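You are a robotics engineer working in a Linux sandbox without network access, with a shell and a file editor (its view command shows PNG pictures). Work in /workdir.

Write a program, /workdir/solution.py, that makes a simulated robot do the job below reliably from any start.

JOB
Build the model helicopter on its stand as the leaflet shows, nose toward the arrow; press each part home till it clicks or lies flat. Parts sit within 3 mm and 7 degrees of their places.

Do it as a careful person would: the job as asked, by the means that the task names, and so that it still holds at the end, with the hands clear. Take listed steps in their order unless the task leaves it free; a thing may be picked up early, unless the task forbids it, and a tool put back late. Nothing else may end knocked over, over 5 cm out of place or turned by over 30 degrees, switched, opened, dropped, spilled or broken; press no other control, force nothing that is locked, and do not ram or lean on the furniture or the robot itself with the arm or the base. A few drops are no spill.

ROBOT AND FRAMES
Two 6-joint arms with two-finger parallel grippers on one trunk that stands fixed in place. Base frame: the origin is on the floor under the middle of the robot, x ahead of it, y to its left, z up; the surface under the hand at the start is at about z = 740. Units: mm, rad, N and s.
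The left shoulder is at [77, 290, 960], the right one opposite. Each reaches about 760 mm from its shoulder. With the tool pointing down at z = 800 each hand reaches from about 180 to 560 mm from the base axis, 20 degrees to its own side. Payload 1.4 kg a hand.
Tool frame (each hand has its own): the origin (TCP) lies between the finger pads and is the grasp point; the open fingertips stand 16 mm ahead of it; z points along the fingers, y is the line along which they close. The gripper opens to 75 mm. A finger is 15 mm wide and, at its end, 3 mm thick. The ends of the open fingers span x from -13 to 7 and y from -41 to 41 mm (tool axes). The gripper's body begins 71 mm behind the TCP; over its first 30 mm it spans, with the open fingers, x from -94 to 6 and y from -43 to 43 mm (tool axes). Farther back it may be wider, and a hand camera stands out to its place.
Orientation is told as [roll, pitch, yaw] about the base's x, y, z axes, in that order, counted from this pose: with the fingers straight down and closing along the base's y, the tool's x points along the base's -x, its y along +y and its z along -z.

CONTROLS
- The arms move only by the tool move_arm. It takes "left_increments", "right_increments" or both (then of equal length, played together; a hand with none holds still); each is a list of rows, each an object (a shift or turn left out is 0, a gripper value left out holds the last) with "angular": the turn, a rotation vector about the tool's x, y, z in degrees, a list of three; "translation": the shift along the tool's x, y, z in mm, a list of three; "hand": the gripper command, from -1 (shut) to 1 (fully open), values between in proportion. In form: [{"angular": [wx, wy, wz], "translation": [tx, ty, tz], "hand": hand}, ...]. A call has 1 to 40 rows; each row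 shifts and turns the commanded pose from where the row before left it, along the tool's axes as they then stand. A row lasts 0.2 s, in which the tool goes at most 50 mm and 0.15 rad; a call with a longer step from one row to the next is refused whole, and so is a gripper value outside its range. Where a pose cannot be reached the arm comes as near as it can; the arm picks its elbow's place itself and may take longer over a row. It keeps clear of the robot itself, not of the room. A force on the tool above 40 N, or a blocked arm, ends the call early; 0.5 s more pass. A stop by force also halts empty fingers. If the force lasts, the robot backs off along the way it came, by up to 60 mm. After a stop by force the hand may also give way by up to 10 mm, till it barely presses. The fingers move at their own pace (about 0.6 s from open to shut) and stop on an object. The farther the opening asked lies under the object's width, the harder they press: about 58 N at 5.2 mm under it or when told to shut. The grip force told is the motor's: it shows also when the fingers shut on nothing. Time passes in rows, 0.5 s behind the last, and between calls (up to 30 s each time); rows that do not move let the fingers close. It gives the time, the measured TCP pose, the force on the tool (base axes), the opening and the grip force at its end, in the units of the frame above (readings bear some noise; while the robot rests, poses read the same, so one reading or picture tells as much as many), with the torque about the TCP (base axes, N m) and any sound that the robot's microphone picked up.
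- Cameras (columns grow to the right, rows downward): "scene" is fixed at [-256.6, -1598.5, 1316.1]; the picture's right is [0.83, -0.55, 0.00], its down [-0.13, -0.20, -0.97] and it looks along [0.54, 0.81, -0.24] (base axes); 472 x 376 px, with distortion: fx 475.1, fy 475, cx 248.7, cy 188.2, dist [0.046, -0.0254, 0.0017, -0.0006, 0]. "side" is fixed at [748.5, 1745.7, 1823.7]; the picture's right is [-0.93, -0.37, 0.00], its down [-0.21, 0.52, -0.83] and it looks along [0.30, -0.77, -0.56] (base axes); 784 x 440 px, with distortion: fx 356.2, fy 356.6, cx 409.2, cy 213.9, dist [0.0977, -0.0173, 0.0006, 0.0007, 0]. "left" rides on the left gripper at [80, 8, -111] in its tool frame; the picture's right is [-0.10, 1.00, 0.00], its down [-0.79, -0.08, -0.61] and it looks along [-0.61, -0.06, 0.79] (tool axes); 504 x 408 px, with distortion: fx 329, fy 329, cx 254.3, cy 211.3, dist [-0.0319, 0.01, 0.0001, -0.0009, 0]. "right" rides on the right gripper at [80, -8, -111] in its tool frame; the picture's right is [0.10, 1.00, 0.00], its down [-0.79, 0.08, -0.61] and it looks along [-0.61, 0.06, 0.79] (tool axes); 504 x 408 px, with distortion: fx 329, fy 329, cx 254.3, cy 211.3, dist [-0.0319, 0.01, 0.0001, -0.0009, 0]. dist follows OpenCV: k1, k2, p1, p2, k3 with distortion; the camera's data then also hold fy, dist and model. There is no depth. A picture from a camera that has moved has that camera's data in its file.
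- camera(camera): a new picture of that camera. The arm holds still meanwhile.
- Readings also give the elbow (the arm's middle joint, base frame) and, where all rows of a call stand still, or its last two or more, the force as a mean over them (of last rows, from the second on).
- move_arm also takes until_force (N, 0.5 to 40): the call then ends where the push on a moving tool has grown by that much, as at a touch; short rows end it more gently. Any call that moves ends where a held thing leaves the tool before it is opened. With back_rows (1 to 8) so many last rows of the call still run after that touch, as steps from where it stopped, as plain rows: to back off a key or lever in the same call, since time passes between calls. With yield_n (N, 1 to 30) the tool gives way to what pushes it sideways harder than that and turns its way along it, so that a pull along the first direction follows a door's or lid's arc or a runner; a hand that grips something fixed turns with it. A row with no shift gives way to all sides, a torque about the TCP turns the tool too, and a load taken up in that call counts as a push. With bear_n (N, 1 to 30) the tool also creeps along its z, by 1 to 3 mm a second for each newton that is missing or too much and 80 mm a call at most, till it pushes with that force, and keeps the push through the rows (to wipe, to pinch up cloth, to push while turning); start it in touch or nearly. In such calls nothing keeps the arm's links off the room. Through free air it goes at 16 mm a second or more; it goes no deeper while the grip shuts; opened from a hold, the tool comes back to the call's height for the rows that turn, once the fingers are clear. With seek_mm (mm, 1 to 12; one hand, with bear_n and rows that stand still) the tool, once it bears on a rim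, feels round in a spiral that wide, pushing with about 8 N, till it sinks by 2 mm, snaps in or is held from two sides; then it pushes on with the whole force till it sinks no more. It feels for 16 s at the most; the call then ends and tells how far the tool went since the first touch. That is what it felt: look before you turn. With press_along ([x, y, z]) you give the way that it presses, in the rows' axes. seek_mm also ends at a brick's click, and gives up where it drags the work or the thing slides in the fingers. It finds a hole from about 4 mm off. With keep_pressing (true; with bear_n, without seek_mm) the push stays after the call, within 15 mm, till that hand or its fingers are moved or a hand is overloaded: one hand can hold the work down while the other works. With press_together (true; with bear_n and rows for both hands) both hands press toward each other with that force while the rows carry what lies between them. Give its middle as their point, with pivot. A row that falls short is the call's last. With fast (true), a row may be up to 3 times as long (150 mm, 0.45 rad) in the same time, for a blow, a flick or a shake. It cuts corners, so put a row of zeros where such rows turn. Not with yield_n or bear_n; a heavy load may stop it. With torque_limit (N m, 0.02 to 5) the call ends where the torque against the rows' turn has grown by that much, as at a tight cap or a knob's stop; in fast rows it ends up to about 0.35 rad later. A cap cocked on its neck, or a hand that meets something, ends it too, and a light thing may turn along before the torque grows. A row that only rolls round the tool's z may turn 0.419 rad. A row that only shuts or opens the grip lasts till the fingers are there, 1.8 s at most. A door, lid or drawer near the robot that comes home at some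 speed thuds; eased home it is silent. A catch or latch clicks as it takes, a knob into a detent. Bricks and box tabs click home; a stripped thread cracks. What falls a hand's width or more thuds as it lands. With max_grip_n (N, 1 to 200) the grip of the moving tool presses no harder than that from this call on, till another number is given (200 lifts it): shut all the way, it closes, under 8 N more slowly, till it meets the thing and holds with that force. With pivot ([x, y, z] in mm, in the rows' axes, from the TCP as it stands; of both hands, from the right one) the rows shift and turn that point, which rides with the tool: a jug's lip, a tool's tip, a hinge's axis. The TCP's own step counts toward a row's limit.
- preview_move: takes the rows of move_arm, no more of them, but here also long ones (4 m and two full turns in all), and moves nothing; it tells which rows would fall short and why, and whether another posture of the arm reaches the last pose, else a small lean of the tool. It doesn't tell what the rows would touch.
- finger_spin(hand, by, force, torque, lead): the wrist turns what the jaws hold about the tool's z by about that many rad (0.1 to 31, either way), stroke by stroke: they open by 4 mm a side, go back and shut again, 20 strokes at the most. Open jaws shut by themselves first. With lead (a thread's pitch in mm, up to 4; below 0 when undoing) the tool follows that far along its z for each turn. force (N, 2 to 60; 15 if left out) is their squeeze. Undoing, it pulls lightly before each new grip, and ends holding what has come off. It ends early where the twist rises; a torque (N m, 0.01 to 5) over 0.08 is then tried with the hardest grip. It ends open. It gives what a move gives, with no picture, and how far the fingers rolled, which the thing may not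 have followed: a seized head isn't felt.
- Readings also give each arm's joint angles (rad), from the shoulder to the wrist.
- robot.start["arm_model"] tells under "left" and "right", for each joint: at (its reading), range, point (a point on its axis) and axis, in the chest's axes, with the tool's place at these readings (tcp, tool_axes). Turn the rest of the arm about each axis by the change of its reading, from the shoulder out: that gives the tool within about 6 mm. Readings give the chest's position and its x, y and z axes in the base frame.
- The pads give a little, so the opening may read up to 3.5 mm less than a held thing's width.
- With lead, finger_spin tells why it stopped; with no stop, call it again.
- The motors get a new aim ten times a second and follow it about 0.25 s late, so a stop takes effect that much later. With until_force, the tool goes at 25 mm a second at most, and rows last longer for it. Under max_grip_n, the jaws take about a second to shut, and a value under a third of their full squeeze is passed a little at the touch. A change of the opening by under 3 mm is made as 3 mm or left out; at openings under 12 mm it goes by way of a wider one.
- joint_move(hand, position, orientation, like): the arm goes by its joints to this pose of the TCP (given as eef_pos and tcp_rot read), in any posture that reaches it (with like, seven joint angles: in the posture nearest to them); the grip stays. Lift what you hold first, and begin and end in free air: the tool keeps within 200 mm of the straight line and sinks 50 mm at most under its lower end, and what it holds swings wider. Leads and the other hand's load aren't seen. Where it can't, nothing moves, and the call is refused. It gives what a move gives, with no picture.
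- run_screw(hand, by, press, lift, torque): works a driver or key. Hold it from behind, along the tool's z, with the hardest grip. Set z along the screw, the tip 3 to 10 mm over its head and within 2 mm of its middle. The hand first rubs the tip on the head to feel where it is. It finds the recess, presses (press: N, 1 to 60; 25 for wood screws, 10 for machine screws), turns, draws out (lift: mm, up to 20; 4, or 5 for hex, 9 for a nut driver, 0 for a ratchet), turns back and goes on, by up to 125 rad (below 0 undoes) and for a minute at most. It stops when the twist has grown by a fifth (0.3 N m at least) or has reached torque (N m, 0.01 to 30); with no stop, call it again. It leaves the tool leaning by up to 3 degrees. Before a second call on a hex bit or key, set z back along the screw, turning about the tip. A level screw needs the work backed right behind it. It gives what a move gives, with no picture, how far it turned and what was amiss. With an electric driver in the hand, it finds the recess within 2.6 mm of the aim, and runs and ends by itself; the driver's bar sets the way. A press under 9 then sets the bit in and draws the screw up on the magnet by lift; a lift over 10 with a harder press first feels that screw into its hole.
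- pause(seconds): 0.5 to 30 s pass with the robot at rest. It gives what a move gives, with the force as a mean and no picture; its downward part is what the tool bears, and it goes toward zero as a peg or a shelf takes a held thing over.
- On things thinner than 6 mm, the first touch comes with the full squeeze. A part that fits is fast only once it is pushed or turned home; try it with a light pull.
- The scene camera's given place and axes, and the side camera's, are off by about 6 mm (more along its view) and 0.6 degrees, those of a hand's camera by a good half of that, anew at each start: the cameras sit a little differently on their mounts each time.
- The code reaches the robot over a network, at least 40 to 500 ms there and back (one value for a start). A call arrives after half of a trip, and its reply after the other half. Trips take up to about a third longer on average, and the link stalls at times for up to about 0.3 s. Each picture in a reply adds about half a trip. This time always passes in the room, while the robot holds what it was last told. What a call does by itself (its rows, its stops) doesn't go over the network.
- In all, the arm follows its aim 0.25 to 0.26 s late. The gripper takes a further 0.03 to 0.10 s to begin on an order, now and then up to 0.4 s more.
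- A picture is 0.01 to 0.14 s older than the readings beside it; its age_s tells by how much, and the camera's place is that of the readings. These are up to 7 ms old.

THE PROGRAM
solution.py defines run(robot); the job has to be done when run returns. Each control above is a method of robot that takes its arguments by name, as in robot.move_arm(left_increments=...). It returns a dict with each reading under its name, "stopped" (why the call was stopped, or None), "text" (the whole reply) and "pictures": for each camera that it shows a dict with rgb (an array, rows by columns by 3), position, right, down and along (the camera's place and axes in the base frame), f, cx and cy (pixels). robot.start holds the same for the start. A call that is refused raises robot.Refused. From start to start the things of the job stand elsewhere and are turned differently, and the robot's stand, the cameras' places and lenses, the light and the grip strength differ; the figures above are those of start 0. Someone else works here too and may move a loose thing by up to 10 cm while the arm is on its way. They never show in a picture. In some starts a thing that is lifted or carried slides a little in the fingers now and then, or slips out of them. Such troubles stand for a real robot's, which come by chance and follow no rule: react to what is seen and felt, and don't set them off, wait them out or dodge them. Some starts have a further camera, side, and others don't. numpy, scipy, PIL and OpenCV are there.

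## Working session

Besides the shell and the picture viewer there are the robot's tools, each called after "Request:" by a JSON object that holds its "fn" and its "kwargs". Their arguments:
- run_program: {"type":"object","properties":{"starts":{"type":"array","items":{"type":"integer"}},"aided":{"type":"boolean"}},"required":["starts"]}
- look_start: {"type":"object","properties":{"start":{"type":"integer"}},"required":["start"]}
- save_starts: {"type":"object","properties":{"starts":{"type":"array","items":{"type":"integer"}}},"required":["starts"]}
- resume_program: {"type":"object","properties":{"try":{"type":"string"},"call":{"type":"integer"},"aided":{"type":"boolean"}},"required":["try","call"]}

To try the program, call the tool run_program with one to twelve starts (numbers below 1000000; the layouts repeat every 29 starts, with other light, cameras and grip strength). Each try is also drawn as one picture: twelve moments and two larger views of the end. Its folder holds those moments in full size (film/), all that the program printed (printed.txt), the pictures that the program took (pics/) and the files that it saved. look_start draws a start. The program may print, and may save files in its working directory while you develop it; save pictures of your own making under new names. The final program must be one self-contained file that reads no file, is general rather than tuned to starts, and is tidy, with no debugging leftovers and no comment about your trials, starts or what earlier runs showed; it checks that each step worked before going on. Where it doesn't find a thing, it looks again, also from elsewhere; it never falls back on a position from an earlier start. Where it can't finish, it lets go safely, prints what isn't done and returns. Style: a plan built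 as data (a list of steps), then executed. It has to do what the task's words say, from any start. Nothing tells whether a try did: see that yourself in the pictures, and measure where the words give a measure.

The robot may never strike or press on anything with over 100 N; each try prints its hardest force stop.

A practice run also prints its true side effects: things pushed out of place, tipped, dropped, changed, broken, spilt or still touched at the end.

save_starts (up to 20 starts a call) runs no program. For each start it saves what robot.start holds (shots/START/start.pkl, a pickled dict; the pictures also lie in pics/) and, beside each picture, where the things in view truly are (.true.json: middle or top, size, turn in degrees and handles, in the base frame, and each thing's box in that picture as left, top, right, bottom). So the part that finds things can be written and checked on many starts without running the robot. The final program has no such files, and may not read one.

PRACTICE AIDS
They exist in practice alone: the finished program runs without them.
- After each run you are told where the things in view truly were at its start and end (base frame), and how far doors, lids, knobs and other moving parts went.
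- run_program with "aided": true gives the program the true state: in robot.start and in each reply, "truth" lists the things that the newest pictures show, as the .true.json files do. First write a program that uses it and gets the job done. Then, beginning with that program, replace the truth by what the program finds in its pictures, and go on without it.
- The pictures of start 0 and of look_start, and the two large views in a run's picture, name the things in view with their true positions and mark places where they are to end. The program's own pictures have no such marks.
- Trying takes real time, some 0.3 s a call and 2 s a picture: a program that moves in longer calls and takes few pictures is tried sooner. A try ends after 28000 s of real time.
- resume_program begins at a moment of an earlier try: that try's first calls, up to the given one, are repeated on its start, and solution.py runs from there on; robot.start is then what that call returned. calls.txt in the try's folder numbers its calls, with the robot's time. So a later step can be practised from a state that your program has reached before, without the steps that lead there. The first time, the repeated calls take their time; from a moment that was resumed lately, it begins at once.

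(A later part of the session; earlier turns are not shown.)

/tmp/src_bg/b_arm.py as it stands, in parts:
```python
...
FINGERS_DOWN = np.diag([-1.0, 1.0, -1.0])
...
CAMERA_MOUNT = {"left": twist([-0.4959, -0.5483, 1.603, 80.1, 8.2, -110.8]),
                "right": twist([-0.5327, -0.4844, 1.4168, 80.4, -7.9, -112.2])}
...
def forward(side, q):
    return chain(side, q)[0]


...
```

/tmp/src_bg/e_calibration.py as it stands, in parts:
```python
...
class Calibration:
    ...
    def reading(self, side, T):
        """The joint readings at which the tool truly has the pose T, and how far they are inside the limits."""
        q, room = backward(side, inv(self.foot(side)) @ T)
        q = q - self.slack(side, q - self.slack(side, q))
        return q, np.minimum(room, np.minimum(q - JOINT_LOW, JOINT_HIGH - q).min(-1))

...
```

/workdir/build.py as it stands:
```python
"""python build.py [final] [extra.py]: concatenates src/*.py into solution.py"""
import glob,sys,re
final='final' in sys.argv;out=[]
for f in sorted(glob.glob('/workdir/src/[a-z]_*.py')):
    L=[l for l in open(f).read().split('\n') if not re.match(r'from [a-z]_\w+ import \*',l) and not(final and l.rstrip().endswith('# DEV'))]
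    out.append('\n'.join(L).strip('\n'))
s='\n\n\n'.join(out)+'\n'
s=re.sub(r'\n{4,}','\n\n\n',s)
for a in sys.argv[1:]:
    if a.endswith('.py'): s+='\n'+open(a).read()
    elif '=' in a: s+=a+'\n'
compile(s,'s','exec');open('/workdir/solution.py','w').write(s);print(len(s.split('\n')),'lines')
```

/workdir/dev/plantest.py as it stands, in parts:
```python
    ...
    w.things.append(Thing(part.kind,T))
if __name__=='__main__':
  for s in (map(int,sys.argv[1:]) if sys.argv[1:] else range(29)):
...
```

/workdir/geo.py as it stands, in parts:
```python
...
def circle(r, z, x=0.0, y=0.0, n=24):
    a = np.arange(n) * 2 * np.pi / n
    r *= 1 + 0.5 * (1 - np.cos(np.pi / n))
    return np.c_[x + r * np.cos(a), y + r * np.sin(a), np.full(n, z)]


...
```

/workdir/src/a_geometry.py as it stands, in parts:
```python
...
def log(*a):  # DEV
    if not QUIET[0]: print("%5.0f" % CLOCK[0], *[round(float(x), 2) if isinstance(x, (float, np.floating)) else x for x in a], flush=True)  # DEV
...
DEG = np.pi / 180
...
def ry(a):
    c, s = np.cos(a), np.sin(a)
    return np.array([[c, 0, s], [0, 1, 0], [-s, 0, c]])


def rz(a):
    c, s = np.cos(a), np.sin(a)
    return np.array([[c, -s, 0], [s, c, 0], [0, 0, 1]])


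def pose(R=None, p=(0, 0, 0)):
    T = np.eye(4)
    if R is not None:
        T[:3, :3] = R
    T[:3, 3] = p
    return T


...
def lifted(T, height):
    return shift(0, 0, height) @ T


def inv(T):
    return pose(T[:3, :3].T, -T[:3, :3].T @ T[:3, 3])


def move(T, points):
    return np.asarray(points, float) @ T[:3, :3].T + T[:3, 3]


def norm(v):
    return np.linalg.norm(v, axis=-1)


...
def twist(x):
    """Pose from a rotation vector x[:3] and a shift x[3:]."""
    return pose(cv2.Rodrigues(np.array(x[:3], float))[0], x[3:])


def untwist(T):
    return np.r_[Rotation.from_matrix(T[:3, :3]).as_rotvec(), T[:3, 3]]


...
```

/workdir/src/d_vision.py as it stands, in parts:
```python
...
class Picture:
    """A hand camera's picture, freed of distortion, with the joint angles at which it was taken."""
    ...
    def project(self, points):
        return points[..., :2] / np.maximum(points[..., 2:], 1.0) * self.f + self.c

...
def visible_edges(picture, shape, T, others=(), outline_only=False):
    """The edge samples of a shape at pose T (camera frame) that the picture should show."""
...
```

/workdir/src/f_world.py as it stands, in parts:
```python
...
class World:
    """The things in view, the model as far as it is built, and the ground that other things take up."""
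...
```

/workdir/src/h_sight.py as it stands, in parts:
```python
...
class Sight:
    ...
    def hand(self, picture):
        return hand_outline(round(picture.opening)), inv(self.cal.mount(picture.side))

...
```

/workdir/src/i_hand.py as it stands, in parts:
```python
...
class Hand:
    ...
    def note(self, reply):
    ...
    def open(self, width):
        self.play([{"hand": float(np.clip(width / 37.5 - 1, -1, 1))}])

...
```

View /workdir/runs/014_start0/film.png

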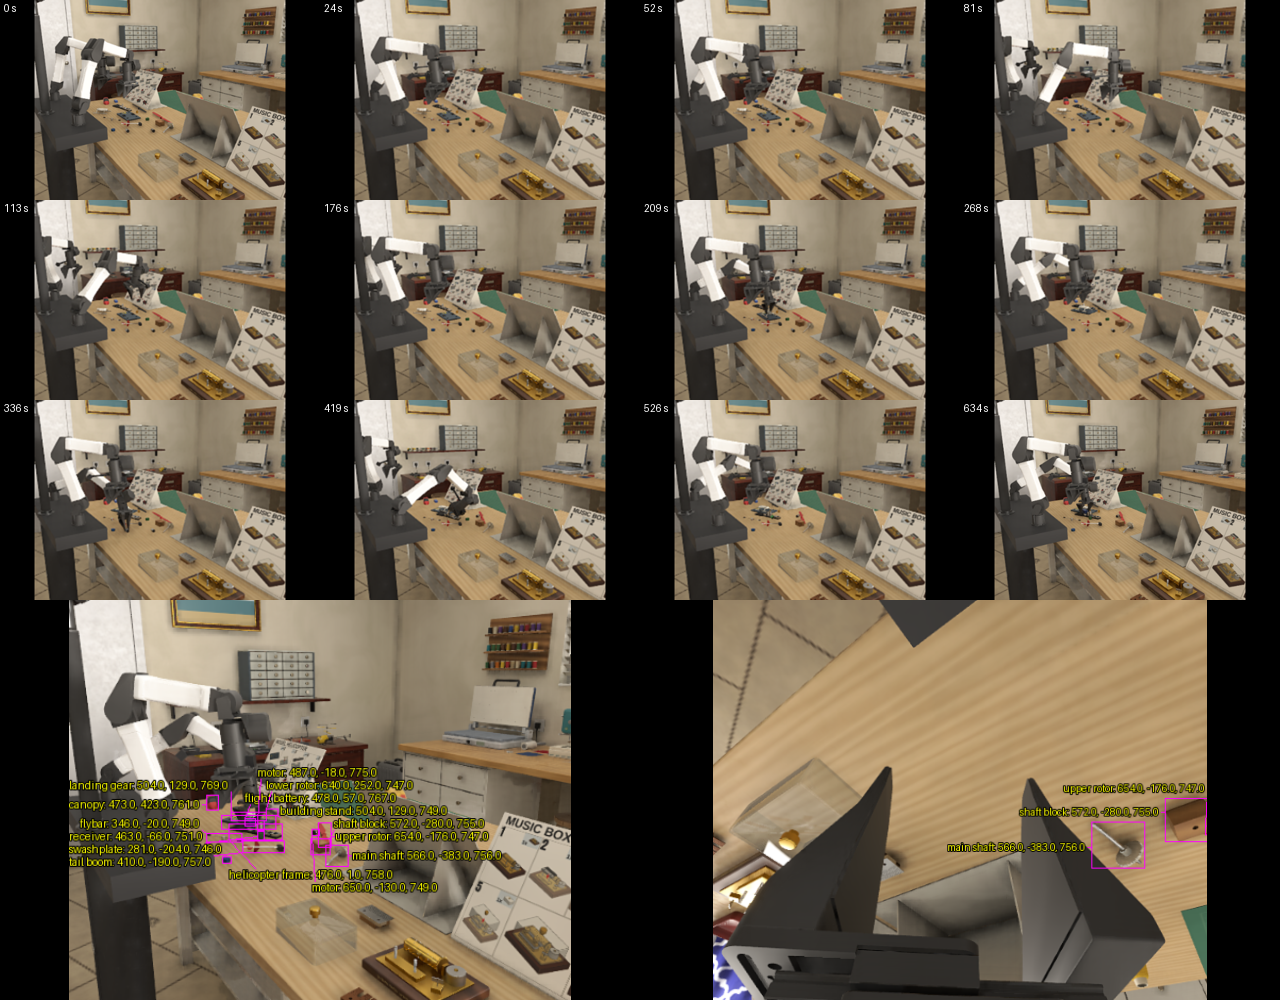

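```bash
cd /workdir && cat dev/pm.py | head -60; ls dev; sed -n 1,400p runs/014_start0/calls.txt | grep -n "" | sed -n 175,260p | cut -c1-200
```

```text
"""parametric models for fitting dimensions"""
import sys,os,pickle
sys.path.insert(0,'/workdir/src');sys.path.insert(0,'/workdir')
from d_vision import *
np.set_printoptions(precision=2,suppress=True,linewidth=220)
D0=dict(
 st={'l':89.7,'w':51.7,'h':11.7,'z0':0.5,'rx':15.6,'ry':34,'rg':4.1,'rw':3.4,'rh':18.8,'sx0':57.2,'sx1':61.7,'sw':5.75,'sh':16.8,'a0':-46.35,'a1':-68.4,'a2':-85.5,'aw':3.14,'ah':8.68,'ay':6.07},
 ge={'x1':55.1,'y':34.08,'r':2.91,'px':37.93,'py':14.85,'pz0':19.2,'pz1':27.8,'gx':28.1,'gr':2.71,'gh':33.5,'lx':30.08,'ky':27.39,'kz':17.3,'lz':22.5,'lr':2.15},
 fr={'x0':-107.0,'x1':-41.21,'x2':107.0,'w0':23.28,'w1':16.0,'h':8,'t0':-94.85,'t1':-41.15,'tw':20.04,'th':12.8,'i0':-91.68,'i1':-44.23,'iw':12.92,'c':5.05,'m':29.12,'mr':12.7,'mi':9.77,'mh':16.5,'br':6.94,'bh':35.7,'bi':3.27,'rc':65.24,'rl':11.47,'rw':14.42,'rh':12.8,'rt':2.93,'tc':93.82,'tl':11.41,'tw2':11.35,'th2':15.8,'tt':2.89},
 mo=dict(r=9.4,z0=3,z1=26,pr=4.3,z2=35,r0=9.3),
 sh=dict(r=3,z0=24,z1=29,gr=23.3,hr=6.5,hz=37,top=107),
 ta=dict(bl=8,bw=8,bh=30,bz=22,r=2.6,end=122,f0=89,fu0=106,fu1=115,fu=50,fd0=101,fd1=110,fd=0,fb=108,h0=60,h2=74,h3=82,hw=20,hz=25),
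 ro={'r':8.3,'h':13.8,'z':11,'i':3.1,'x1':35.0,'w0':3.74,'w1':10.7,'w2':6.93,'l':134.0,'p':0.12,'s':4.84,'z2':11,'p2':0.12},
 fl={'r':7.75,'h':17.8,'z':13.3,'rr':1.0,'w0':58.01,'w1':71.84,'wr':3.28},
 ca={'x':46.5,'w0':23.38,'h0':43.04,'w1':22.97,'h1':43.68,'w2':23.14,'h2':40.3,'w3':23.68,'h3':33.7,'w4':18.64,'h4':23.59,'w5':10.93,'h5':13.58,'w6':2.99,'h6':3.98,'e':3.16},
 ba=dict(l=22.6,w=11.5,h=17.5),re=dict(l=7.7,w=10.7,h=17.7,a=4.5,b=5),sw=dict(r=12.4,h=11.9,i=3.3),sp=dict(r=7.4,h=17.8,i=3.2),bl=dict(l=24.6,w=19.6,h=29.6,i=3.5),
 fi=dict(z0=16,a0=5,b0=-3,t0=2.5,z1=-10,a1=7,t1=7,z2=-48,a2=7,t2=23,b1=-15,z3=3,b2=-45,z4=-40,g=0,g2=0))
D0['ru']=dict(D0['ro'])
class NS:
    def __init__(s,d): s.__dict__.update(d)
def parts(D,name):
    d=NS(D[KEY[name]])
    if name=='stand':
        top=d.h+.05
        S=[(box(d.a1,d.a0,d.ay-d.aw,d.ay+d.aw,10,top),'gold'),(np.array([[x,d.ay+y,z] for x,y in [(d.a1,d.ah),(d.a1,-d.ah),(d.a2,0)] for z in (10,top)]),'gold'),(box(-d.l,d.l,-d.w,d.w,d.z0,d.h),'slate')]
        for s in (-1,1):
            for t in (-1,1):
                S+=[(box(-d.rx,d.rx,s*d.ry+t*d.rg,s*d.ry+t*(d.rg+d.rw),d.h,d.rh),'dark'),(box(t*d.sx0,t*d.sx1,s*d.ry-d.sw,s*d.ry+d.sw,d.h,d.sh),'dark')]
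        return S
    if name=='gear':
        S=[(box(-d.px,d.px,-d.py,d.py,d.pz0,d.pz1),'light')]
        for s in (-1,1):
            S+=[(rod((-d.x1,s*d.y,3),(d.x1,s*d.y,3),d.r),'light'),(drum(d.gr,d.pz1,d.gh,s*d.gx),'light')]
            for t in (-1,1): S+=[(rod((t*d.lx,s*d.y,3),(t*d.lx,s*d.ky,d.kz),d.lr),'light'),(rod((t*d.lx,s*d.ky,d.kz),(t*d.lx,s*14,d.lz),d.lr),'light')]
        return S
    if name=='frame':
        S=[(box(d.t0,d.t1,-d.tw,d.tw,d.h,d.th),'dark'),(box(d.x0,d.x1,-d.w0,d.w0,0,d.h),'dark'),(box(d.x1,d.x2,-d.w1,d.w1,0,d.h),'dark'),(box(d.i0,d.i1,-d.iw,d.iw,d.h,d.th+.05),'dark')]
        for x,r,i,h in ((d.c-d.m,d.mr,d.mi,d.mh),(d.c+d.m,d.mr,d.mi,d.mh),(d.c,d.br,d.bi,d.bh)): S+=[(drum(r,d.h,h,x),'light'),(drum(i,d.h,h+.05,x),'dark')]
        for x,l,w,t,h in ((d.rc,d.rl,d.rw,d.rt,d.rh),(d.tc,d.tl,d.tw2,d.tt,d.th2)): S+=[(box(x-l,x+l,-w,w,d.h,h),'light'),(box(x-l+t,x+l-t,t-w,w-t,d.h,h+.05),'dark')]
        return S
    if name=='motor': return [(drum(d.r,d.z0,d.z1),'light'),(drum(d.r0,0,d.z0),'dark'),(drum(d.pr,d.z1,d.z2),'gold')]
    if name=='shaft': return [(drum(d.gr,d.z0,d.z1),'light'),(drum(d.r,0,d.top),'light'),(drum(d.hr,d.z1,d.hz),'light')]
    if name=='tail':
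        fin=lambda P:plate([(x,0,z) for x,z in P],(0,1.4,0))
        return [(box(-d.bl,d.bl,-d.bw,d.bw,0,d.bh),'dark'),(rod((d.bl,0,d.bz),(d.end,0,d.bz),d.r),'light'),(fin([(d.f0,d.bz),(d.fu0,d.fu),(d.fu1,d.fu),(d.fb,d.bz)]),'red'),(fin([(d.f0,d.bz),(d.fd0,d.fd),(d.fd1,d.fd),(d.fb,d.bz)]),'red'),
           (plate([(x,y,d.hz) for x,y in [(d.h0,0),(d.h2,d.hw),(d.h3,d.hw),(d.h3,-d.hw),(d.h2,-d.hw)]],(0,0,1.4)),'red')]
    if name in('lower','upper'):
        c='dark' if name=='lower' else 'red';S=[(drum(d.r,0,d.h),c),(drum(d.i,1,d.h+.05),'dark')];p=d.p
        for s in (-1,1): S.append((plate([[s*x,s*(y+o),zz+pp*y] for x,w,o,zz,pp in ((7.5,d.w0,0,d.z,p),(d.x1,d.w1,0,d.z,p),(d.l,d.w2,d.s,d.z2,d.p2)) for y in (-w,w)],(0,0,1.4)),c))
        return S
    if name=='flybar': return [(drum(d.r,0,d.h),'light')]+[x for s in (-1,1) for x in ((rod((s*7,0,d.z),(s*d.w0,0,d.z),d.rr),'light'),(rod((s*d.w0,0,d.z),(s*d.w1,0,d.z),d.wr),'dark'))]
    if name=='canopy':
        a=np.linspace(0,np.pi,15);V=[]
        for i,x in enumerate((d.x,25,8,-9,-26,-39,-d.x)):
            w,h=D['ca'][f'w{i}'],D['ca'][f'h{i}']
            V.append(np.c_[np.full(15,x),w*np.sign(np.cos(a))*np.abs(np.cos(a))**(2/d.e),h*np.abs(np.sin(a))**(2/d.e)])
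        return [(np.vstack(V),'red')]
    if name=='battery': return [(box(-d.l,d.l,-d.w,d.w,0,d.h),'blue')]
    if name=='receiver': return [(box(-d.l,d.l,-d.w,d.w,0,d.h),'green'),(box(-d.a,d.a,-d.b,d.b,10,d.h+.05),'dark')]
    if name in('swash','spacer'): return [(drum(d.r,0,d.h),'blue' if name=='swash' else 'gold'),(drum(d.i,1,d.h+.05),'dark')]
012_start0.dim.pkl
012_start0.pkl
012_start1.dim.pkl
012_start1.pkl
012_start2.dim.pkl
012_start2.pkl
012_start20.dim.pkl
012_start20.pkl
D.pkl
cols.pkl
cols.py
det.py
det2.py
det3.py
dimfit.py
ffit.py
o0.txt
ov.py
pdbg.py
plantest.py
pm.py
pmap.py
resid.py
scene.py
175:175 267.5 s move_arm
176:176 268.3 s move_arm
177:177 268.4 s camera
178:178 270.6 s move_arm
179:179 272.2 s move_arm
180:180 273.0 s move_arm
181:181 274.2 s move_arm
182:182 274.2 s camera
183:183 275.4 s pause
184:184 275.4 s camera
185:185 276.6 s pause
186:186 276.6 s camera
187:187 277.7 s pause
188:188 277.8 s camera
189:189 278.9 s pause
190:190 280.1 s move_arm
191:191 283.6 s move_arm
192:192 284.4 s move_arm
193:193 284.4 s camera
194:194 285.5 s pause
195:195 285.6 s camera
196:196 286.5 s move_arm
197:197 287.3 s move_arm
198:198 288.1 s move_arm
199:199 288.9 s move_arm
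200:200 289.9 s move_arm
201:201 290.7 s move_arm
202:202 291.9 s move_arm
203:203 292.0 s camera
204:204 298.0 s move_arm
205:205 299.8 s move_arm
206:206 301.6 s move_arm
207:207 303.3 s move_arm
208:208 305.1 s move_arm
209:209 307.2 s move_arm
210:210 308.2 s move_arm
211:211 309.3 s move_arm
212:212 309.4 s camera
213:213 310.5 s pause
214:214 310.6 s camera
215:215 311.7 s pause
216:216 311.8 s camera
217:217 312.9 s pause
218:218 313.0 s camera
219:219 314.1 s pause
220:220 318.6 s move_arm
221:221 320.0 s move_arm
222:222 320.1 s camera
223:223 321.2 s pause
224:224 321.3 s camera
225:225 322.4 s pause
226:226 322.5 s camera
227:227 323.6 s pause
228:228 323.7 s camera
229:229 324.8 s pause
230:230 326.8 s move_arm
231:231 327.6 s move_arm
232:232 329.3 s move_arm
233:233 330.3 s move_arm
234:234 331.0 s move_arm
235:235 332.2 s move_arm
236:236 332.3 s camera
237:237 333.4 s pause
238:238 333.5 s camera
239:239 334.6 s pause
240:240 334.7 s camera
241:241 335.8 s pause
242:242 335.9 s camera
243:243 337.0 s pause
244:244 338.2 s move_arm
245:245 346.1 s move_arm
246:246 346.2 s camera
247:247 347.3 s pause
248:248 347.4 s camera
249:249 348.5 s pause
250:250 348.6 s camera
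251:251 349.7 s pause
252:252 349.8 s camera
253:253 350.9 s pause
254:254 351.7 s move_arm
255:255 352.5 s move_arm
256:256 354.7 s move_arm
257:257 354.8 s camera
258:258 356.6 s move_arm
259:259 358.5 s move_arm
260:260 360.3 s move_arm
```

```bash
cd /workdir && grep -v -e moving -e "head pan" runs/014_start2/printed.txt | cut -c1-220; ls runs/014_start0 runs/014_start0/pics | head -40
```

```text
   65 find stand 0.34 0.34 [371.4  90.9 740. ]
  227 find frame 0.42 0.14 0.13 0.41 0.19 0.11 0.15 [563.1 233.5 740. ]
  227 find landing gear 0.58 0.33 0.13 [331.8 275.6 739.9]
  227 find canopy 0.70 0.70 0.70 0.19 0.11 0.11 0.08 [585.8 509.2 740. ]
  227 find upper rotor 0.17 0.52 0.17 0.16 0.24 0.32 0.18 [ 662.9 -123.9  740. ]
  227 find lower rotor 0.65 0.39 0.54 0.45 0.20 0.19 0.21 [645.4 167.4 740. ]
  227 find shaft block 0.50 0.22 0.17 0.13 0.09 0.14 0.08 0.09 0.07 0.07 0.09 [ 583.9 -240.5  740. ]
  227 find main shaft 0.40 0.13 0.03 0.11 0.10 0.03 0.12 [ 510.1 -207.   770.3]
  227 find tail boom 0.61 0.18 0.17 [ 540.5 -285.5  748.8]
  227 find battery 0.67 0.16 0.11 0.66 0.20 [413.4 503.6 740. ]
  227 find flybar 0.51 0.07 0.08 0.04 0.06 0.06 0.09 [ 403.  -141.8  740. ]
  227 find motor 0.54 0.20 0.47 0.31 0.54 0.18 0.09 [463.8 -59.4 749.2]
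  227 find motor 0.20 0.47 0.35 0.20 0.21 0.10 0.13 [616.5 -56.6 749.2]
  227 find receiver 0.61 0.31 0.61 0.20 0.20 [ 323.3 -306.   740. ]
  227 find swashplate 0.61 [ 290.8 -198.6  740. ]
  227 find spacer 0.58 [526.6  12.5 740. ]
  227 landing gear l+0w29 l+0w29
  280 down [ 0.5 -0.1  0.2] None [ 0.5 -0.6  1. ]
  282 shut [ 1.4 -0.1  0.7] width 29.4 29.6 [-0.7 -0.2  0.8]
  282 grip [-0.1  0.   0.   2.7 -0.   0.3] q 0.69 447
  283 landing gear l+0w29
  295 in hand [-0.1  0.2 -0.1] [-0.2 -0.1  0. ] q 0.75
  295    locate stand [ 0.1  0.2 -0.  -0.2 -0.4 -0.7] q 0.64 373
  300 above [-1.1  0.9  8.8]
  302 touch [ 0.5 -0.6  2.3] None [-1.2  1.5  1. ]
  304 in hand [ 0.1 -0.4  0. ] [0.1 0.1 0.3] q 0.72
  304    locate stand [-0.   0.   0.1  0.6 -0.5 -0.6] q 0.67 511
  304 seen [ 0.1 -0.3 -0.2 -0.1 -0.4  2.6]
  306 press 10 [ 0.5 -0.7  1.5] None [-0.6  1.8  6.6]
  308    > heard: snap
  308 press 18 [ 0.2 -0.   0.2] None [-1.3  2.8 14.1]
  310 press 28 [0.2 0.3 0. ] None [-3.   3.6 22.2]
  312 eased [0.5 0.3 0.4] [-2.6  2.7 13.2]
  322    locate stand [ 0.1  0.  -0.   0.4 -0.4 -0.6] q 0.62 500
  322    locate landing gear [-0.4 -0.  -0.1 -0.2 -0.3  0.6] q 0.72 532
  322 RESULT landing gear [-0.5 -0.  -0.1 -0.5  0.1  1.2]
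  322 frame l+0w32 l+0w32
  345 down [-1.  -0.1 -4.6] None [ 0.4 -0.7  0.9]
  347 shut [-0.4  0.7  0.5] width 31.4 32.0 [0.4 0.  0.2]
  354 grip [ 0.1 -0.   0.  -0.3  0.   0.5] q 0.68 488
  355 frame l+0w31
  358    > stopped in row 4 (left hand): the held thing left the tool; the commanded pose is now the measured one
Not done: the left hand met something on its way
  358 cpu 63.44
runs/014_start0:
calls.txt
film
film.png
log.pkl
pics
printed.txt
solution.py

runs/014_start0/pics:
000_left.json
000_left.png
000_right.json
000_right.png
000_scene.json
000_scene.png
000_side.json
000_side.png
005_left.json
005_left.png
008_left.json
008_left.png
011_left.json
011_left.png
013_left.json
013_left.png
016_left.json
016_left.png
018_left.json
018_left.png
021_left.json
021_left.png
023_left.json
023_left.png
025_left.json
025_left.png
027_left.json
027_left.png
032_left.json
032_left.png
```

```bash
cd /workdir && sed -n 60,120p dev/pm.py; cat > dev/lv.py <<'EOF'
"""python dev/lv.py RUN [list] | RUN n1 n2 a-b ... [z=zoom] [raw] [c=cols]: montage of the program's pictures with fits -> v/a.png"""
import sys,pickle
sys.path.insert(0,'/workdir/src')
from h_sight import *
import c_parts
KINDS={k.name:k for k in vars(c_parts).values() if isinstance(k,Kind)}
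def load(run):
    import glob
    f=glob.glob('/workdir/runs/%s*/log.pkl'%run)[0]
    return pickle.load(open(f,'rb'))[:2]
def pic(s):
    return Picture(s['data'],s['side'],s['opening'],s['table'])
def draw(img,p,shape,T,col,z,o=(0,0)):
    k=visible_edges(p,shape,T)
    for u,v in ((p.project(move(T,shape.point[k]))+.5-o)*z-.5):
        cv2.circle(img,(int(round(u)),int(round(v))),0,col,-1)
if __name__=='__main__':
    S,E=load(sys.argv[1]);args=sys.argv[2:]
    if not args or args==['list']:
        for i,s in enumerate(S):
            ev=[e for e in E if e[1]==i and e[0]!='judge']
            print(i,'%.0f'%s['time'],s['side'][0],' '.join('%s:%s:%.2f'%(e[0],e[2],e[3][0][1]) for e in ev))
        sys.exit()
    z=float(next((a[2:] for a in args if a.startswith('z=')),1));raw='raw' in args;cols=int(next((a[2:] for a in args if a.startswith('c=')),3))
    out=next((a[2:] for a in args if a.startswith('o=')),'a')
    ns=[]
    for a in args:
        if a[0].isdigit(): ns+=list(range(int(a.split('-')[0]),int(a.split('-')[-1])+1))
    tiles=[]
    for n in ns:
        s=S[n];p=pic(s);img=np.clip(p.rgb,0,255).astype(np.uint8)
        if 'bright' in args: img=(255*(img/255.)**0.6).astype(np.uint8)
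        ev=[e for e in E if e[1]==n and e[0]!='judge' and e[2]];o=np.zeros(2)
        H,W=img.shape[:2]
        if z>1:
            c=p.project(move(inv(CAMERA_MOUNT[s['side']]),np.array([0,0,22.])))
            if 'ev' in args and ev: c=p.project(move(ev[-1][3][0][0],KINDS[ev[-1][2]].shape.middle))
            o=np.clip(np.round(c-np.array([W,H])/z/2),0,[W-W/z,H-H/z]).astype(int)
            img=img[o[1]:o[1]+int(H/z),o[0]:o[0]+int(W/z)]
        img=cv2.resize(img,None,fx=z,fy=z,interpolation=cv2.INTER_CUBIC if z>1 else cv2.INTER_AREA)
        img=cv2.resize(img,(504,408)) if z>=1 and img.shape[:2]!=(408,504) and abs(img.shape[0]-408)<6 and abs(img.shape[1]-504)<6 else img
        if not raw:
            for e in ev:
                T,q,seen,guess=e[3][0]
                if 'guess' in args: draw(img,p,KINDS[e[2]].shape,guess,(255,255,0),z,o)
                draw(img,p,KINDS[e[2]].shape,T,(0,255,0) if e[0] in('held','grip') else (255,0,255) if e[0]=='locate' else (0,255,255),z,o)
        cv2.putText(img,'%d %.0fs %s '%(n,s['time'],s['side'][0])+' '.join('%s %.2f'%(e[2][:6],e[3][0][1]) for e in ev),(3,12),0,0.4,(255,255,255),1)
        tiles.append(img)
    h,w=max(t.shape[0] for t in tiles),max(t.shape[1] for t in tiles)
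    M=np.zeros((h*((len(tiles)+cols-1)//cols),w*min(cols,len(tiles)),3),np.uint8)
    for i,t in enumerate(tiles): M[i//cols*h:i//cols*h+t.shape[0],i%cols*w:i%cols*w+t.shape[1]]=t
    cv2.imwrite('/workdir/v/%s.png'%out,M[...,::-1])
EOF
python dev/lv.py 014_start0 list | sed -n 24,60p; python dev/lv.py 014_start0 27-38 z=0.75 c=4
```

```text
    if name in('swash','spacer'): return [(drum(d.r,0,d.h),'blue' if name=='swash' else 'gold'),(drum(d.i,1,d.h+.05),'dark')]
    if name=='block': return [(box(-d.l,d.l,-d.w,d.w,0,d.h),'brown'),(drum(d.i,1,d.h+.05),'dark')]
def fingers(D,w):
    d=NS(D['fi']);S=[]
    for s in (-1,1):
        f=lambda P:np.array([(x,s*(w/2+d.g+y),z) for x,y,z in P],float)
        S+=[(f([(d.a0,0,d.z0),(d.a0,d.t0,d.z0),(d.b0,0,d.z0),(d.b0,d.t0*.8,d.z0),(d.a1,d.t1,d.z1),(d.a1,1,d.z1),(d.b1,0,d.z3),(d.b2,d.g2,d.z4)]),'dark'),
            (f([(d.a1,d.t1,d.z1),(d.a1,1,d.z1),(d.a2,d.t2,d.z2),(d.a2,4,d.z2),(d.b2+2,d.g2+.5,d.z4)]),'dark')]
    return S
def body(w): return Shape([(box(-100,8,-48-w/2,48+w/2,-80,-44),'dark')],step=99)
KEY=dict(stand='st',gear='ge',frame='fr',motor='mo',shaft='sh',tail='ta',lower='ro',upper='ru',flybar='fl',canopy='ca',battery='ba',receiver='re',swash='sw',spacer='sp',block='bl')
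NAME={'building stand':'stand','flight battery':'battery','swashplate':'swash','lower rotor':'lower','upper rotor':'upper','rotor spacer':'spacer','landing gear':'gear','helicopter frame':'frame','main shaft':'shaft','tail boom':'tail','shaft block':'block','motor':'motor','receiver':'receiver','canopy':'canopy','flybar':'flybar'}
def getD():
    D={k:dict(v) for k,v in D0.items()}
    if os.path.exists('/workdir/dev/D.pkl'):
        for k,v in pickle.load(open('/workdir/dev/D.pkl','rb')).items(): D[k].update({a:b for a,b in v.items() if a in D[k]})
    return D
def draw(pic,items,k=2,col=(255,0,255),roi=None,label=None):
    im=cv2.resize((255*(np.clip(pic.rgb[:,:,::-1],0,255)/255)**.8).astype(np.uint8),None,fx=k,fy=k,interpolation=cv2.INTER_CUBIC)
    for i,(s,T) in enumerate(items):
        idx=visible_edges(pic,s,T,[(a,b,0) for j,(a,b) in enumerate(items) if j!=i])
        for u in pic.project(move(T,s.point[idx])): cv2.circle(im,tuple(((u+.5)*k*16-8).astype(int)),8,col,-1,cv2.LINE_AA,4)
    if roi is not None:
        x,y,w,h=[int(v*k) for v in roi];x=int(np.clip(x,0,im.shape[1]-w));y=int(np.clip(y,0,im.shape[0]-h));im=im[y:y+h,x:x+w]
    im=im[::-1,::-1].copy()
    if label is not None: cv2.putText(im,str(label),(5,18),0,.55,(255,255,255),3);cv2.putText(im,str(label),(5,18),0,.55,(0,0,0),1)
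    return im
def mont(ims,n,f='/workdir/v/a.png'):
    ims=list(ims)
    while len(ims)%n: ims.append(np.zeros_like(ims[0]))
    cv2.imwrite(f,np.vstack([np.hstack(ims[i:i+n]) for i in range(0,len(ims),n)]))
def loadrun(f):
    L=pickle.load(open(f'/workdir/runs/{f}/pics.pkl','rb'));tab={h:table_colour([p['rgb'] for p in L if p['hand']==h][:4]) for h in SIDE if any(p['hand']==h for p in L)};P=[]
    for p in L:
        pic=Picture(p,p['hand'],p['w'],tab[p['hand']]);pic.truth=p['truth'];pic.tag=p['tag'];P.append(pic)
    return P
23 139 r measure:stand:0.89
24 184 l measure:landing gear:0.81
25 189 l grip:landing gear:0.78
26 198 l held:landing gear:0.80 locate:stand:0.81
27 206 l held:landing gear:0.80 locate:stand:0.80
28 226 l locate:stand:0.72 locate:landing gear:0.75
29 235 l measure:frame:0.14
30 241 l 
31 245 l 
32 247 l measure:frame:0.90
33 251 l 
34 254 l measure:frame:0.81
35 257 l 
36 268 l measure:frame:0.81
37 279 l grip:frame:0.75
38 286 l held:frame:0.77 locate:landing gear:0.13
39 292 l held:frame:0.77 locate:landing gear:0.03
40 314 l locate:landing gear:0.10 locate:frame:0.17
41 325 l measure:motor:0.72
42 337 l grip:motor:0.75
43 351 l held:motor:0.86 locate:frame:0.16
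44 355 l held:motor:0.78 locate:frame:0.16
45 371 l locate:frame:0.15 locate:motor:0.37
46 389 r measure:motor:0.66
47 398 r grip:motor:0.77
48 412 r held:motor:0.73 locate:frame:0.20
49 424 r held:motor:0.76 locate:frame:0.20
50 440 r locate:frame:0.18 locate:motor:0.34
51 452 r measure:receiver:0.19 measure:receiver:0.53
52 463 r measure:receiver:0.55
53 476 r grip:receiver:0.49
54 485 r held:receiver:0.64 locate:frame:0.15
55 495 r held:receiver:0.56 locate:frame:0.14
56 510 r locate:frame:0.19 locate:receiver:0.20
57 531 l measure:battery:0.85
58 544 l grip:battery:0.75
59 556 l held:battery:0.80
```

View /workdir/v/a.png

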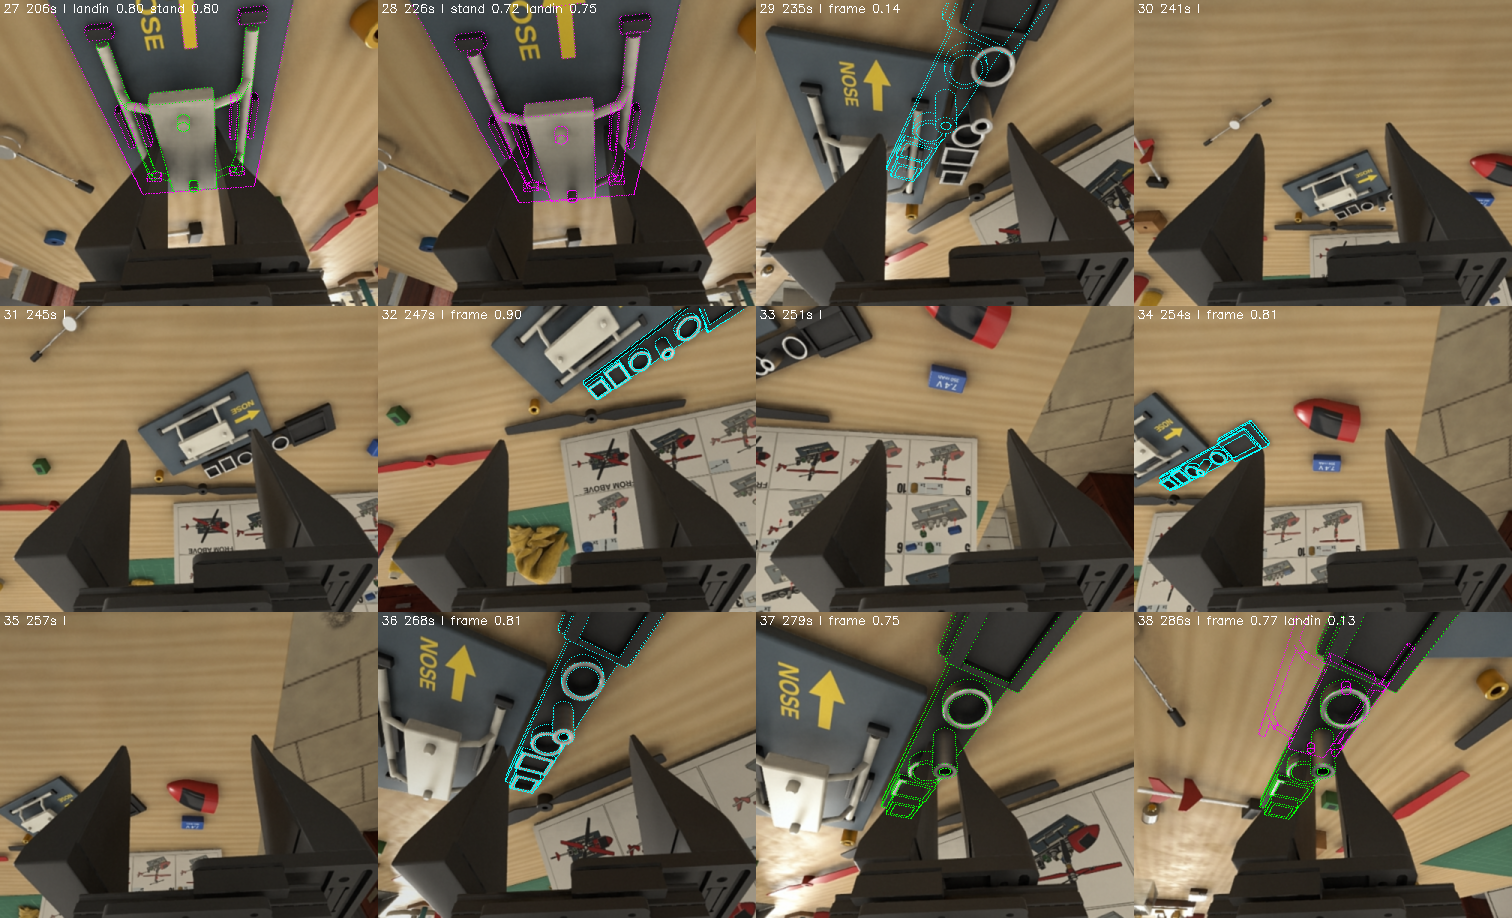

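```bash
cd /workdir && cat > /tmp/a.py <<'EOF'
import sys;sys.path.insert(0,'dev')
from lv import *
S,E=load('014_start0')
for n in range(24,42):
    p=pic(S[n]);print(n,S[n]['time'],S[n]['opening'],forward(p.side,p.q)[:3,3],S[n]['data'].get('age_s'))
EOF
python /tmp/a.py; sed -n 118,150p runs/014_start0/calls.txt; grep -n "" runs/014_start0/printed.txt | sed -n 60,110p | cut -c1-150; ls runs/014_start0/film
```

```text
24 184.4 74.9 [358.9 196.4 800.2] 0.091
25 189.4 29.3 [354.9 198.2 765.9] 0.107
26 198.1 29.3 [473.6  -7.6 790.3] 0.099
27 205.6 29.3 [474.1  -8.2 781.5] 0.094
28 225.5 44.5 [474.2  -9.3 771.1] 0.112
29 235.1 74.9 [522.8 207.  797.4] 0.117
30 240.9 74.9 [241.3 126.7 982.5] 0.086
31 244.6 74.9 [392.  114.1 968.7] 0.095
32 247.4 74.9 [492.1 116.5 949. ] 0.092
33 251.4 74.9 [492.  407.2 948. ] 0.101
34 253.5 74.9 [388.1 430.1 967.1] 0.101
35 256.8 74.9 [238.9 440.4 981.5] 0.11
36 268.3 74.9 [541.9 221.8 799.5] 0.085
37 278.9 12.5 [542.4 218.4 770.7] 0.114
38 285.5 12.5 [473.5  -8.2 822.3] 0.099
39 291.9 12.5 [478.5  -8.1 820.4] 0.092
40 314.1 60.0 [487.9 -18.  776.5] 0.099
41 324.8 74.9 [ 344.4 -253.5  789.7] 0.11
118 185.6 s move_arm
119 186.4 s move_arm
120 188.2 s move_arm
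121 189.4 s move_arm
122 189.5 s camera
123 190.7 s move_arm
124 197.2 s move_arm
125 198.1 s move_arm
126 198.1 s camera
127 199.1 s move_arm
128 200.8 s move_arm
129 200.9 s camera
130 202.0 s pause
131 202.1 s camera
132 203.2 s pause
133 203.3 s camera
134 204.4 s pause
135 204.5 s camera
136 205.6 s pause
137 207.4 s move_arm
138 209.2 s move_arm
139 211.0 s move_arm
140 212.8 s move_arm
141 214.2 s move_arm
142 215.1 s move_arm
143 220.7 s move_arm
144 220.8 s camera
145 221.9 s pause
146 222.0 s camera
147 223.1 s pause
148 223.2 s camera
149 224.3 s pause
150 224.4 s camera
60:  206 in hand [-0.  -0.3  0. ] [0.1 0.  0.2] q 0.8
61:  206    locate stand [ 0.2 -0.2 -0.1  0.4 -0.6  0.6] q 0.8 462
62:  206 seen [ 0.1 -0.3  0.1  0.9  0.   2.8]
63:  207 press 10 [-0.2 -0.5  1.7] None [0.9 0.2 6.8]
64:  209    > heard: snap
65:  209 press 18 [-0.7 -0.5 -0.2] None [ 0.7  0.7 12.1]
66:  211 press 28 [-0.9 -0.5 -1.9] None [-3.4  4.2 17.7]
67:  213 eased [-0.7 -0.1 -0.5] [-3.4  3.5 13.5]
68:  221 moving 0.9
69:  222 moving 0.98
70:  223 moving 0.98
71:  224 moving 0.98
72:  226    locate stand [ 0.3 -0.2 -0.1  0.5 -0.6  0.4] q 0.72 424
73:  226    locate landing gear [-0.1 -0.2  0.2 -0.2 -0.6  1.4] q 0.75 438
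74:  226 RESULT landing gear [-0.5  0.1  0.4 -0.6  0.1  1. ]
75:  226 frame l+14w13 l+14w13
76:  230 moving 1.0
77:  232 moving 0.71
78:  233 moving 0.7
79:  234 moving 0.69
80:  235 not there
81:  235 find frame 0.09 0.14 0.21 0.09 0.16 0.06 [545.9 206.6 740. ]
82:  257 find frame 0.51 0.39 0.18 0.48 0.22 [541.4 217.5 740. ]
83:  257 frame l+14w13 l+14w13
84:  272 down [-1.3 -0.8 -2. ] None [ 0.1 -0.6  1.9]
85:  274 shut [1.1 1.6 2.5] width 12.5 13.8 [1.  0.  0.6]
86:  274 moving 0.66
87:  275 moving 0.66
88:  277 moving 0.66
89:  278 moving 0.66
90:  279 grip [0.1 0.3 0.1 1.9 0.1 2.6] q 0.75 574
91:  280 frame l+14w12
92:  284 moving 0.64
93:  286 in hand [ 0.2 -0.2  0.2] [0.  0.  0.1] q 0.77
94:  286    locate landing gear [-0.2 -0.1  0.4  0.3  2.9  0.1] q 0.13 191
95:  291 above [0.1 0.6 9.9]
96:  292 touch [1.  0.7 8.9] 1 [-0.4  0.3 -0.2]
97:  292 in hand [ 0.  -0.   0.1] [-0.  -0.   0.1] q 0.77
98:  292    locate landing gear [-0.  -0.  -0.2 -0.9  1.1 -0.1] q 0.03 265
99:  292 seen [-0.2  0.2  0.7  0.3  2.8  9.1]
100:  298    > the left tool went since the first touch: [1.9, -3.7, -16.0]
101:  298    > stopped in row 4 (left hand): it sank and bears again, or is held from two sides; the commanded pose is now the measured one
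102:  298 seek [  7.7  -7.1 -21. ] stopped in row 4 (left hand): it sank and bears again, or is held from two sides; the commanded pose is now the mea
103:  300 press 10 [  8.4  -7.7 -22.9] None [0.1 0.1 5.7]
104:  302 press 18 [  8.1  -8.1 -24.1] None [ 0.1 -0.6 12.4]
105:  303 press 28 [  8.1  -8.3 -25.5] None [-2.1  1.3 18.6]
106:  305 eased [  8.4  -7.8 -23.9] [-1.9  1.1 12.7]
107:  309 moving 0.71
108:  310 moving 0.62
109:  312 moving 0.65
110:  313 moving 0.62
00_0s.png
01_24s.png
02_52s.png
03_81s.png
04_113s.png
05_176s.png
06_209s.png
07_268s.png
08_336s.png
09_419s.png
10_526s.png
11_634s.png
```

```bash
cd /workdir && cat > /tmp/a.py <<'EOF'
import sys;sys.path.insert(0,'dev')
from lv import *
np.set_printoptions(precision=2,suppress=True,linewidth=200)
for run in ('012_start0','012_start2'):
    L=pickle.load(open('runs/%s/pics.pkl'%run,'rb'))
    print(L[0].keys())
    for p in L[:14]:
        P=Picture(p,p['hand'],p['w'],np.zeros(3));Tc=forward(p['hand'],P.q)
        T=np.array(p['T']);q=np.array(p['q']);q=q[[0,1,3,4,5,6]] if len(q)==7 else q
        Tq=forward(p['hand'],q)
        sc=[DEG]*3+[1]*3
        print(p['hand'],untwist(inv(T)@Tc)/sc,untwist(inv(Tq)@Tc)/sc,untwist(inv(Tq)@T)/sc)
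print(L[0]['position'],L[0]['right'])
EOF
python /tmp/a.py; cat runs/014_start0/pics/005_left.json | head -40 | tr -d '\n '; python - <<'EOF'
import pickle
s=pickle.load(open('/workdir/shots/2/start.pkl','rb'));print();print(s['text']);print(s.keys())
EOF
```

```text
dict_keys(['position', 'right', 'down', 'along', 'f', 'cx', 'cy', 'fy', 'dist', 'model', 'age_s', 'rgb', 'hand', 'tag', 'q', 'T', 'w', 'truth'])
left [-0.07 -0.04  0.02 -0.44  0.3   0.17] [-0.01 -0.06  0.02 -0.32  0.27  0.14] [ 0.05 -0.02 -0.    0.12 -0.03 -0.04]
right [-0.05 -0.08  0.08  0.63 -0.03 -0.26] [-0.05 -0.08  0.03  0.31 -0.3  -0.17] [ 0.   -0.   -0.06 -0.32 -0.27  0.09]
left [-0.08 -0.03 -0.06 -0.3   0.55 -0.24] [-0.03  0.   -0.06 -0.27  0.35 -0.01] [ 0.05  0.04 -0.    0.03 -0.2   0.23]
left [-0.05  0.01  0.02  0.2   0.21  0.14] [-0.05 -0.07  0.02 -0.23 -0.11 -0.12] [-0.   -0.09  0.   -0.42 -0.32 -0.26]
left [-0.04 -0.04 -0.03 -0.17  0.36  0.23] [ 0.01  0.01 -0.01  0.06 -0.02 -0.44] [ 0.05  0.06  0.02  0.23 -0.38 -0.67]
left [ 0.08 -0.03  0.01 -0.52  0.23  0.06] [ 0.05 -0.    0.01 -0.29  0.12 -0.37] [-0.03  0.03 -0.    0.24 -0.11 -0.43]
left [-0.03 -0.   -0.03 -0.19  0.3  -0.24] [-0.06 -0.02  0.08 -0.44  0.1  -0.28] [-0.03 -0.02  0.11 -0.25 -0.2  -0.04]
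left [-0.04 -0.02  0.02 -0.36 -0.35  0.03] [-0.08 -0.03  0.02 -0.42  0.12  0.01] [-0.04 -0.01 -0.   -0.06  0.48 -0.02]
left [ 0.02  0.04  0.03  0.78 -0.05 -0.13] [-0.03  0.03 -0.05  1.05  0.15 -0.34] [-0.05 -0.01 -0.08  0.27  0.2  -0.21]
left [-0.01  0.02  0.06  0.18  0.31 -0.14] [ 0.03 -0.01  0.04  0.18  0.02  0.19] [ 0.03 -0.02 -0.02  0.   -0.29  0.33]
left [ 0.04 -0.01  0.06  0.53  0.19 -0.33] [-0.   -0.01 -0.06  0.58  0.54 -0.05] [-0.04 -0.01 -0.12  0.06  0.35  0.28]
left [-0.    0.03 -0.03  0.25  0.49 -0.1 ] [-0.03  0.06  0.03  0.81  0.42 -0.1 ] [-0.02  0.03  0.06  0.56 -0.07 -0.  ]
left [-0.01  0.05  0.06 -0.08  0.24  0.15] [-0.01 -0.03  0.07 -0.05  0.08  0.05] [ 0.   -0.08  0.01  0.03 -0.16 -0.09]
left [ 0.01  0.03 -0.01 -0.17 -0.35  0.26] [ 0.02 -0.07 -0.04 -0.33 -0.4   0.34] [ 0.01 -0.1  -0.03 -0.15 -0.04  0.08]
dict_keys(['position', 'right', 'down', 'along', 'f', 'cx', 'cy', 'fy', 'dist', 'model', 'age_s', 'rgb', 'hand', 'tag', 'q', 'T', 'w', 'truth'])
left [ 0.01 -0.01 -0.12  0.71  0.09  0.05] [ 0.03 -0.04 -0.12  0.84  0.3  -0.31] [ 0.02 -0.03 -0.    0.13  0.22 -0.36]
right [ 0.01 -0.06 -0.03 -0.5   0.18 -0.12] [ 0.05 -0.03 -0.03 -0.44 -0.12 -0.03] [ 0.03  0.02 -0.    0.06 -0.3   0.09]
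left [ 0.    0.   -0.01  0.87 -0.13  0.44] [-0.02  0.01 -0.12  0.85 -0.17  0.18] [-0.02  0.01 -0.11 -0.02 -0.04 -0.26]
left [-0.05 -0.05 -0.06  0.84 -0.04  0.05] [ 0.01  0.06 -0.06  0.83 -0.38  0.47] [ 0.06  0.11 -0.   -0.01 -0.34  0.42]
left [-0.03  0.01 -0.05  0.82 -0.29 -0.03] [ 0.03 -0.   -0.03  0.7  -0.4   0.08] [ 0.06 -0.02  0.02 -0.12 -0.1   0.11]
left [ 0.01  0.02 -0.01  0.78  0.03 -0.24] [-0.02 -0.05 -0.13  0.65 -0.05 -0.46] [-0.03 -0.07 -0.12 -0.13 -0.08 -0.22]
left [-0.01  0.01 -0.05  0.86 -0.42 -0.03] [-0.04  0.04 -0.05  0.79 -0.22  0.13] [-0.02  0.04 -0.   -0.07  0.21  0.16]
left [ 0.04 -0.   -0.04  0.67 -0.18  0.09] [-0.02 -0.13 -0.15  0.46  0.16 -0.29] [-0.06 -0.12 -0.11 -0.21  0.35 -0.39]
left [-0.04  0.01 -0.07  0.03 -0.5   0.1 ] [-0.09  0.01 -0.07 -0.11 -0.23  0.07] [-0.05  0.    0.   -0.14  0.27 -0.03]
left [-0.08 -0.06 -0.1  -0.1  -0.54 -0.2 ] [-0.04  0.01 -0.15 -0.01 -0.54 -0.33] [ 0.03  0.07 -0.05  0.09  0.   -0.13]
left [-0.03 -0.05 -0.1   0.45 -0.74  0.09] [-0.05  0.03 -0.16  0.74 -0.14  0.25] [-0.02  0.07 -0.06  0.28  0.6   0.17]
left [-0.   -0.02 -0.06  0.79 -0.32 -0.01] [ 0.02 -0.01 -0.01  0.94 -0.6   0.2 ] [ 0.02  0.01  0.05  0.15 -0.28  0.2 ]
left [-0.02 -0.03 -0.07  0.66  0.29  0.28] [-0.16  0.06 -0.05  0.9   0.79  0.57] [-0.14  0.09  0.02  0.24  0.5   0.3 ]
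left [-0.02  0.03 -0.07  0.58  0.2   0.19] [ 0.01 -0.02 -0.12  0.15 -0.04  0.29] [ 0.02 -0.06 -0.05 -0.43 -0.24  0.09]
[ 271.5  188.1 1070.5] [ 0.11  0.99 -0.01]
{"position":[163.4,449.9,1092.7],"right":[0.0977,0.9951,0.0124],"down":[0.7831,-0.0845,0.6161],"along":[0.6142,-0.0505,-0.7876],"f":329.0,"cx":254.3,"cy":211.3,"fy":329.0,"dist":[-0.0319,0.01,0.0001,-0.0009,0],"model":"radial","age_s":0.099}
time: 0.0
left_eef_pos: [351.8, 178.4, 959.5]
left_tcp_rot: [-0.006, 0.004, -0.011]
left_contact_force: [0.4, 0.2, 0.3]
left_wrist_torque: [0.02, -0.03, -0.02]
left_gripper_width: 74.9
left_grasp_force: 0.1
left_joint angles: [0.346, 0.332, 0.0, 1.52, 1.292, 1.564, 0.335]
left_elbow: [160.0, 264.0, 1210.1]
right_eef_pos: [306.5, -129.8, 982.3]
right_tcp_rot: [0.0, 0.007, 0.002]
right_contact_force: [0.1, 0.6, -0.2]
right_wrist_torque: [0.0, 0.02, -0.02]
right_gripper_width: 74.9
right_grasp_force: 0.0
right_joint angles: [0.529, 0.253, 0.0, 1.531, 1.363, 1.567, 0.527]
right_elbow: [134.0, -257.1, 1216.0]
chest position: [-0.2, 0.0, 959.9]
chest axes: [[1.0, 0.0, 0.0], [0.0, 1.0, 0.0], [0.0, 0.0, 1.0]]
head pan, tilt: [0.159, 1.068]
dict_keys(['stopped', 'text', 'time', 'left_eef_pos', 'left_tcp_rot', 'left_contact_force', 'left_wrist_torque', 'left_gripper_width', 'left_grasp_force', 'left_joint angles', 'left_elbow', 'right_eef_pos', 'right_tcp_rot', 'right_contact_force', 'right_wrist_torque', 'right_gripper_width', 'right_grasp_force', 'right_joint angles', 'right_elbow', 'chest position', 'chest axes', 'head pan, tilt', 'pictures', 'arm_model'])
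```

```bash
cd /workdir && cat > e5.py <<'EOF'
def run(robot):
    world = World(); hand = Hand(robot, "left", world); D = []
    cmd = [hand.reading.copy()]
    def go(T, pace=40, tag="", **o):
        way, start, last, rows = untwist(inv(cmd[0]) @ T), cmd[0], cmd[0], []
        n = int(max(norm(way[3:]) / pace, norm(way[:3]) / (0.003 * pace))) + 1
        for i in range(n):
            step = untwist(inv(last) @ start @ twist(way * (i + 1) / n)); last = last @ twist(step)
            rows.append({"angular": (step[:3] / DEG).tolist(), "translation": step[3:].tolist()})
        r = robot.move_arm(left_increments=rows + [{}, {}], **o); cmd[0] = T; hand.note(r)
        D.append(dict(tag=tag, cmd=T, T=hand.reading, f=np.array(r["left_contact_force"]), t=np.array(r["left_wrist_torque"]), r={k: v for k, v in r.items() if k != "pictures"}))
        return r
    hand.open(0)
    for i, (x, y, head, lean, roll) in enumerate([(260, 330, 0, 0, 0), (400, 330, 0, 0, 80), (400, 330, 0, 35, 0), (300, 330, 0, -40, 0), (560, 320, 0, 30, 0), (430, 90, -30, 10, 40)]):
        R = rz(head * DEG) @ ry(-lean * DEG) @ rz(roll * DEG) @ FINGERS_DOWN
        T = pose(R, np.array([x, y, 740]) - 16 * R[:, 2])
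        go(lifted(T, 110)); go(lifted(T, 25), tag="free")
        for h in range(21, -50, -4):
            r = go(lifted(T, h), 10, "down%d" % i)
            if r["left_contact_force"][2] > 20: break
        for d in ([0,0,0,5,0,0],[0,0,0,-5,0,0],[0,0,0,0,5,0],[0,0,0,0,-5,0],[.03,0,0,0,0,0],[0,.03,0,0,0,0],[0,0,.03,0,0,0],[0]*6):
            go(lifted(T, h) @ twist(np.array(d, float)), 10, "side%d" % i)
        for h in range(h + 4, 26, 4):
            go(lifted(T, h), 10, "up%d" % i)
        go(lifted(T, 110))
    print(r["text"])
    pickle.dump(D, open("stiff.pkl", "wb"))
EOF
python build.py e5.py
```

```text
1666 lines
```

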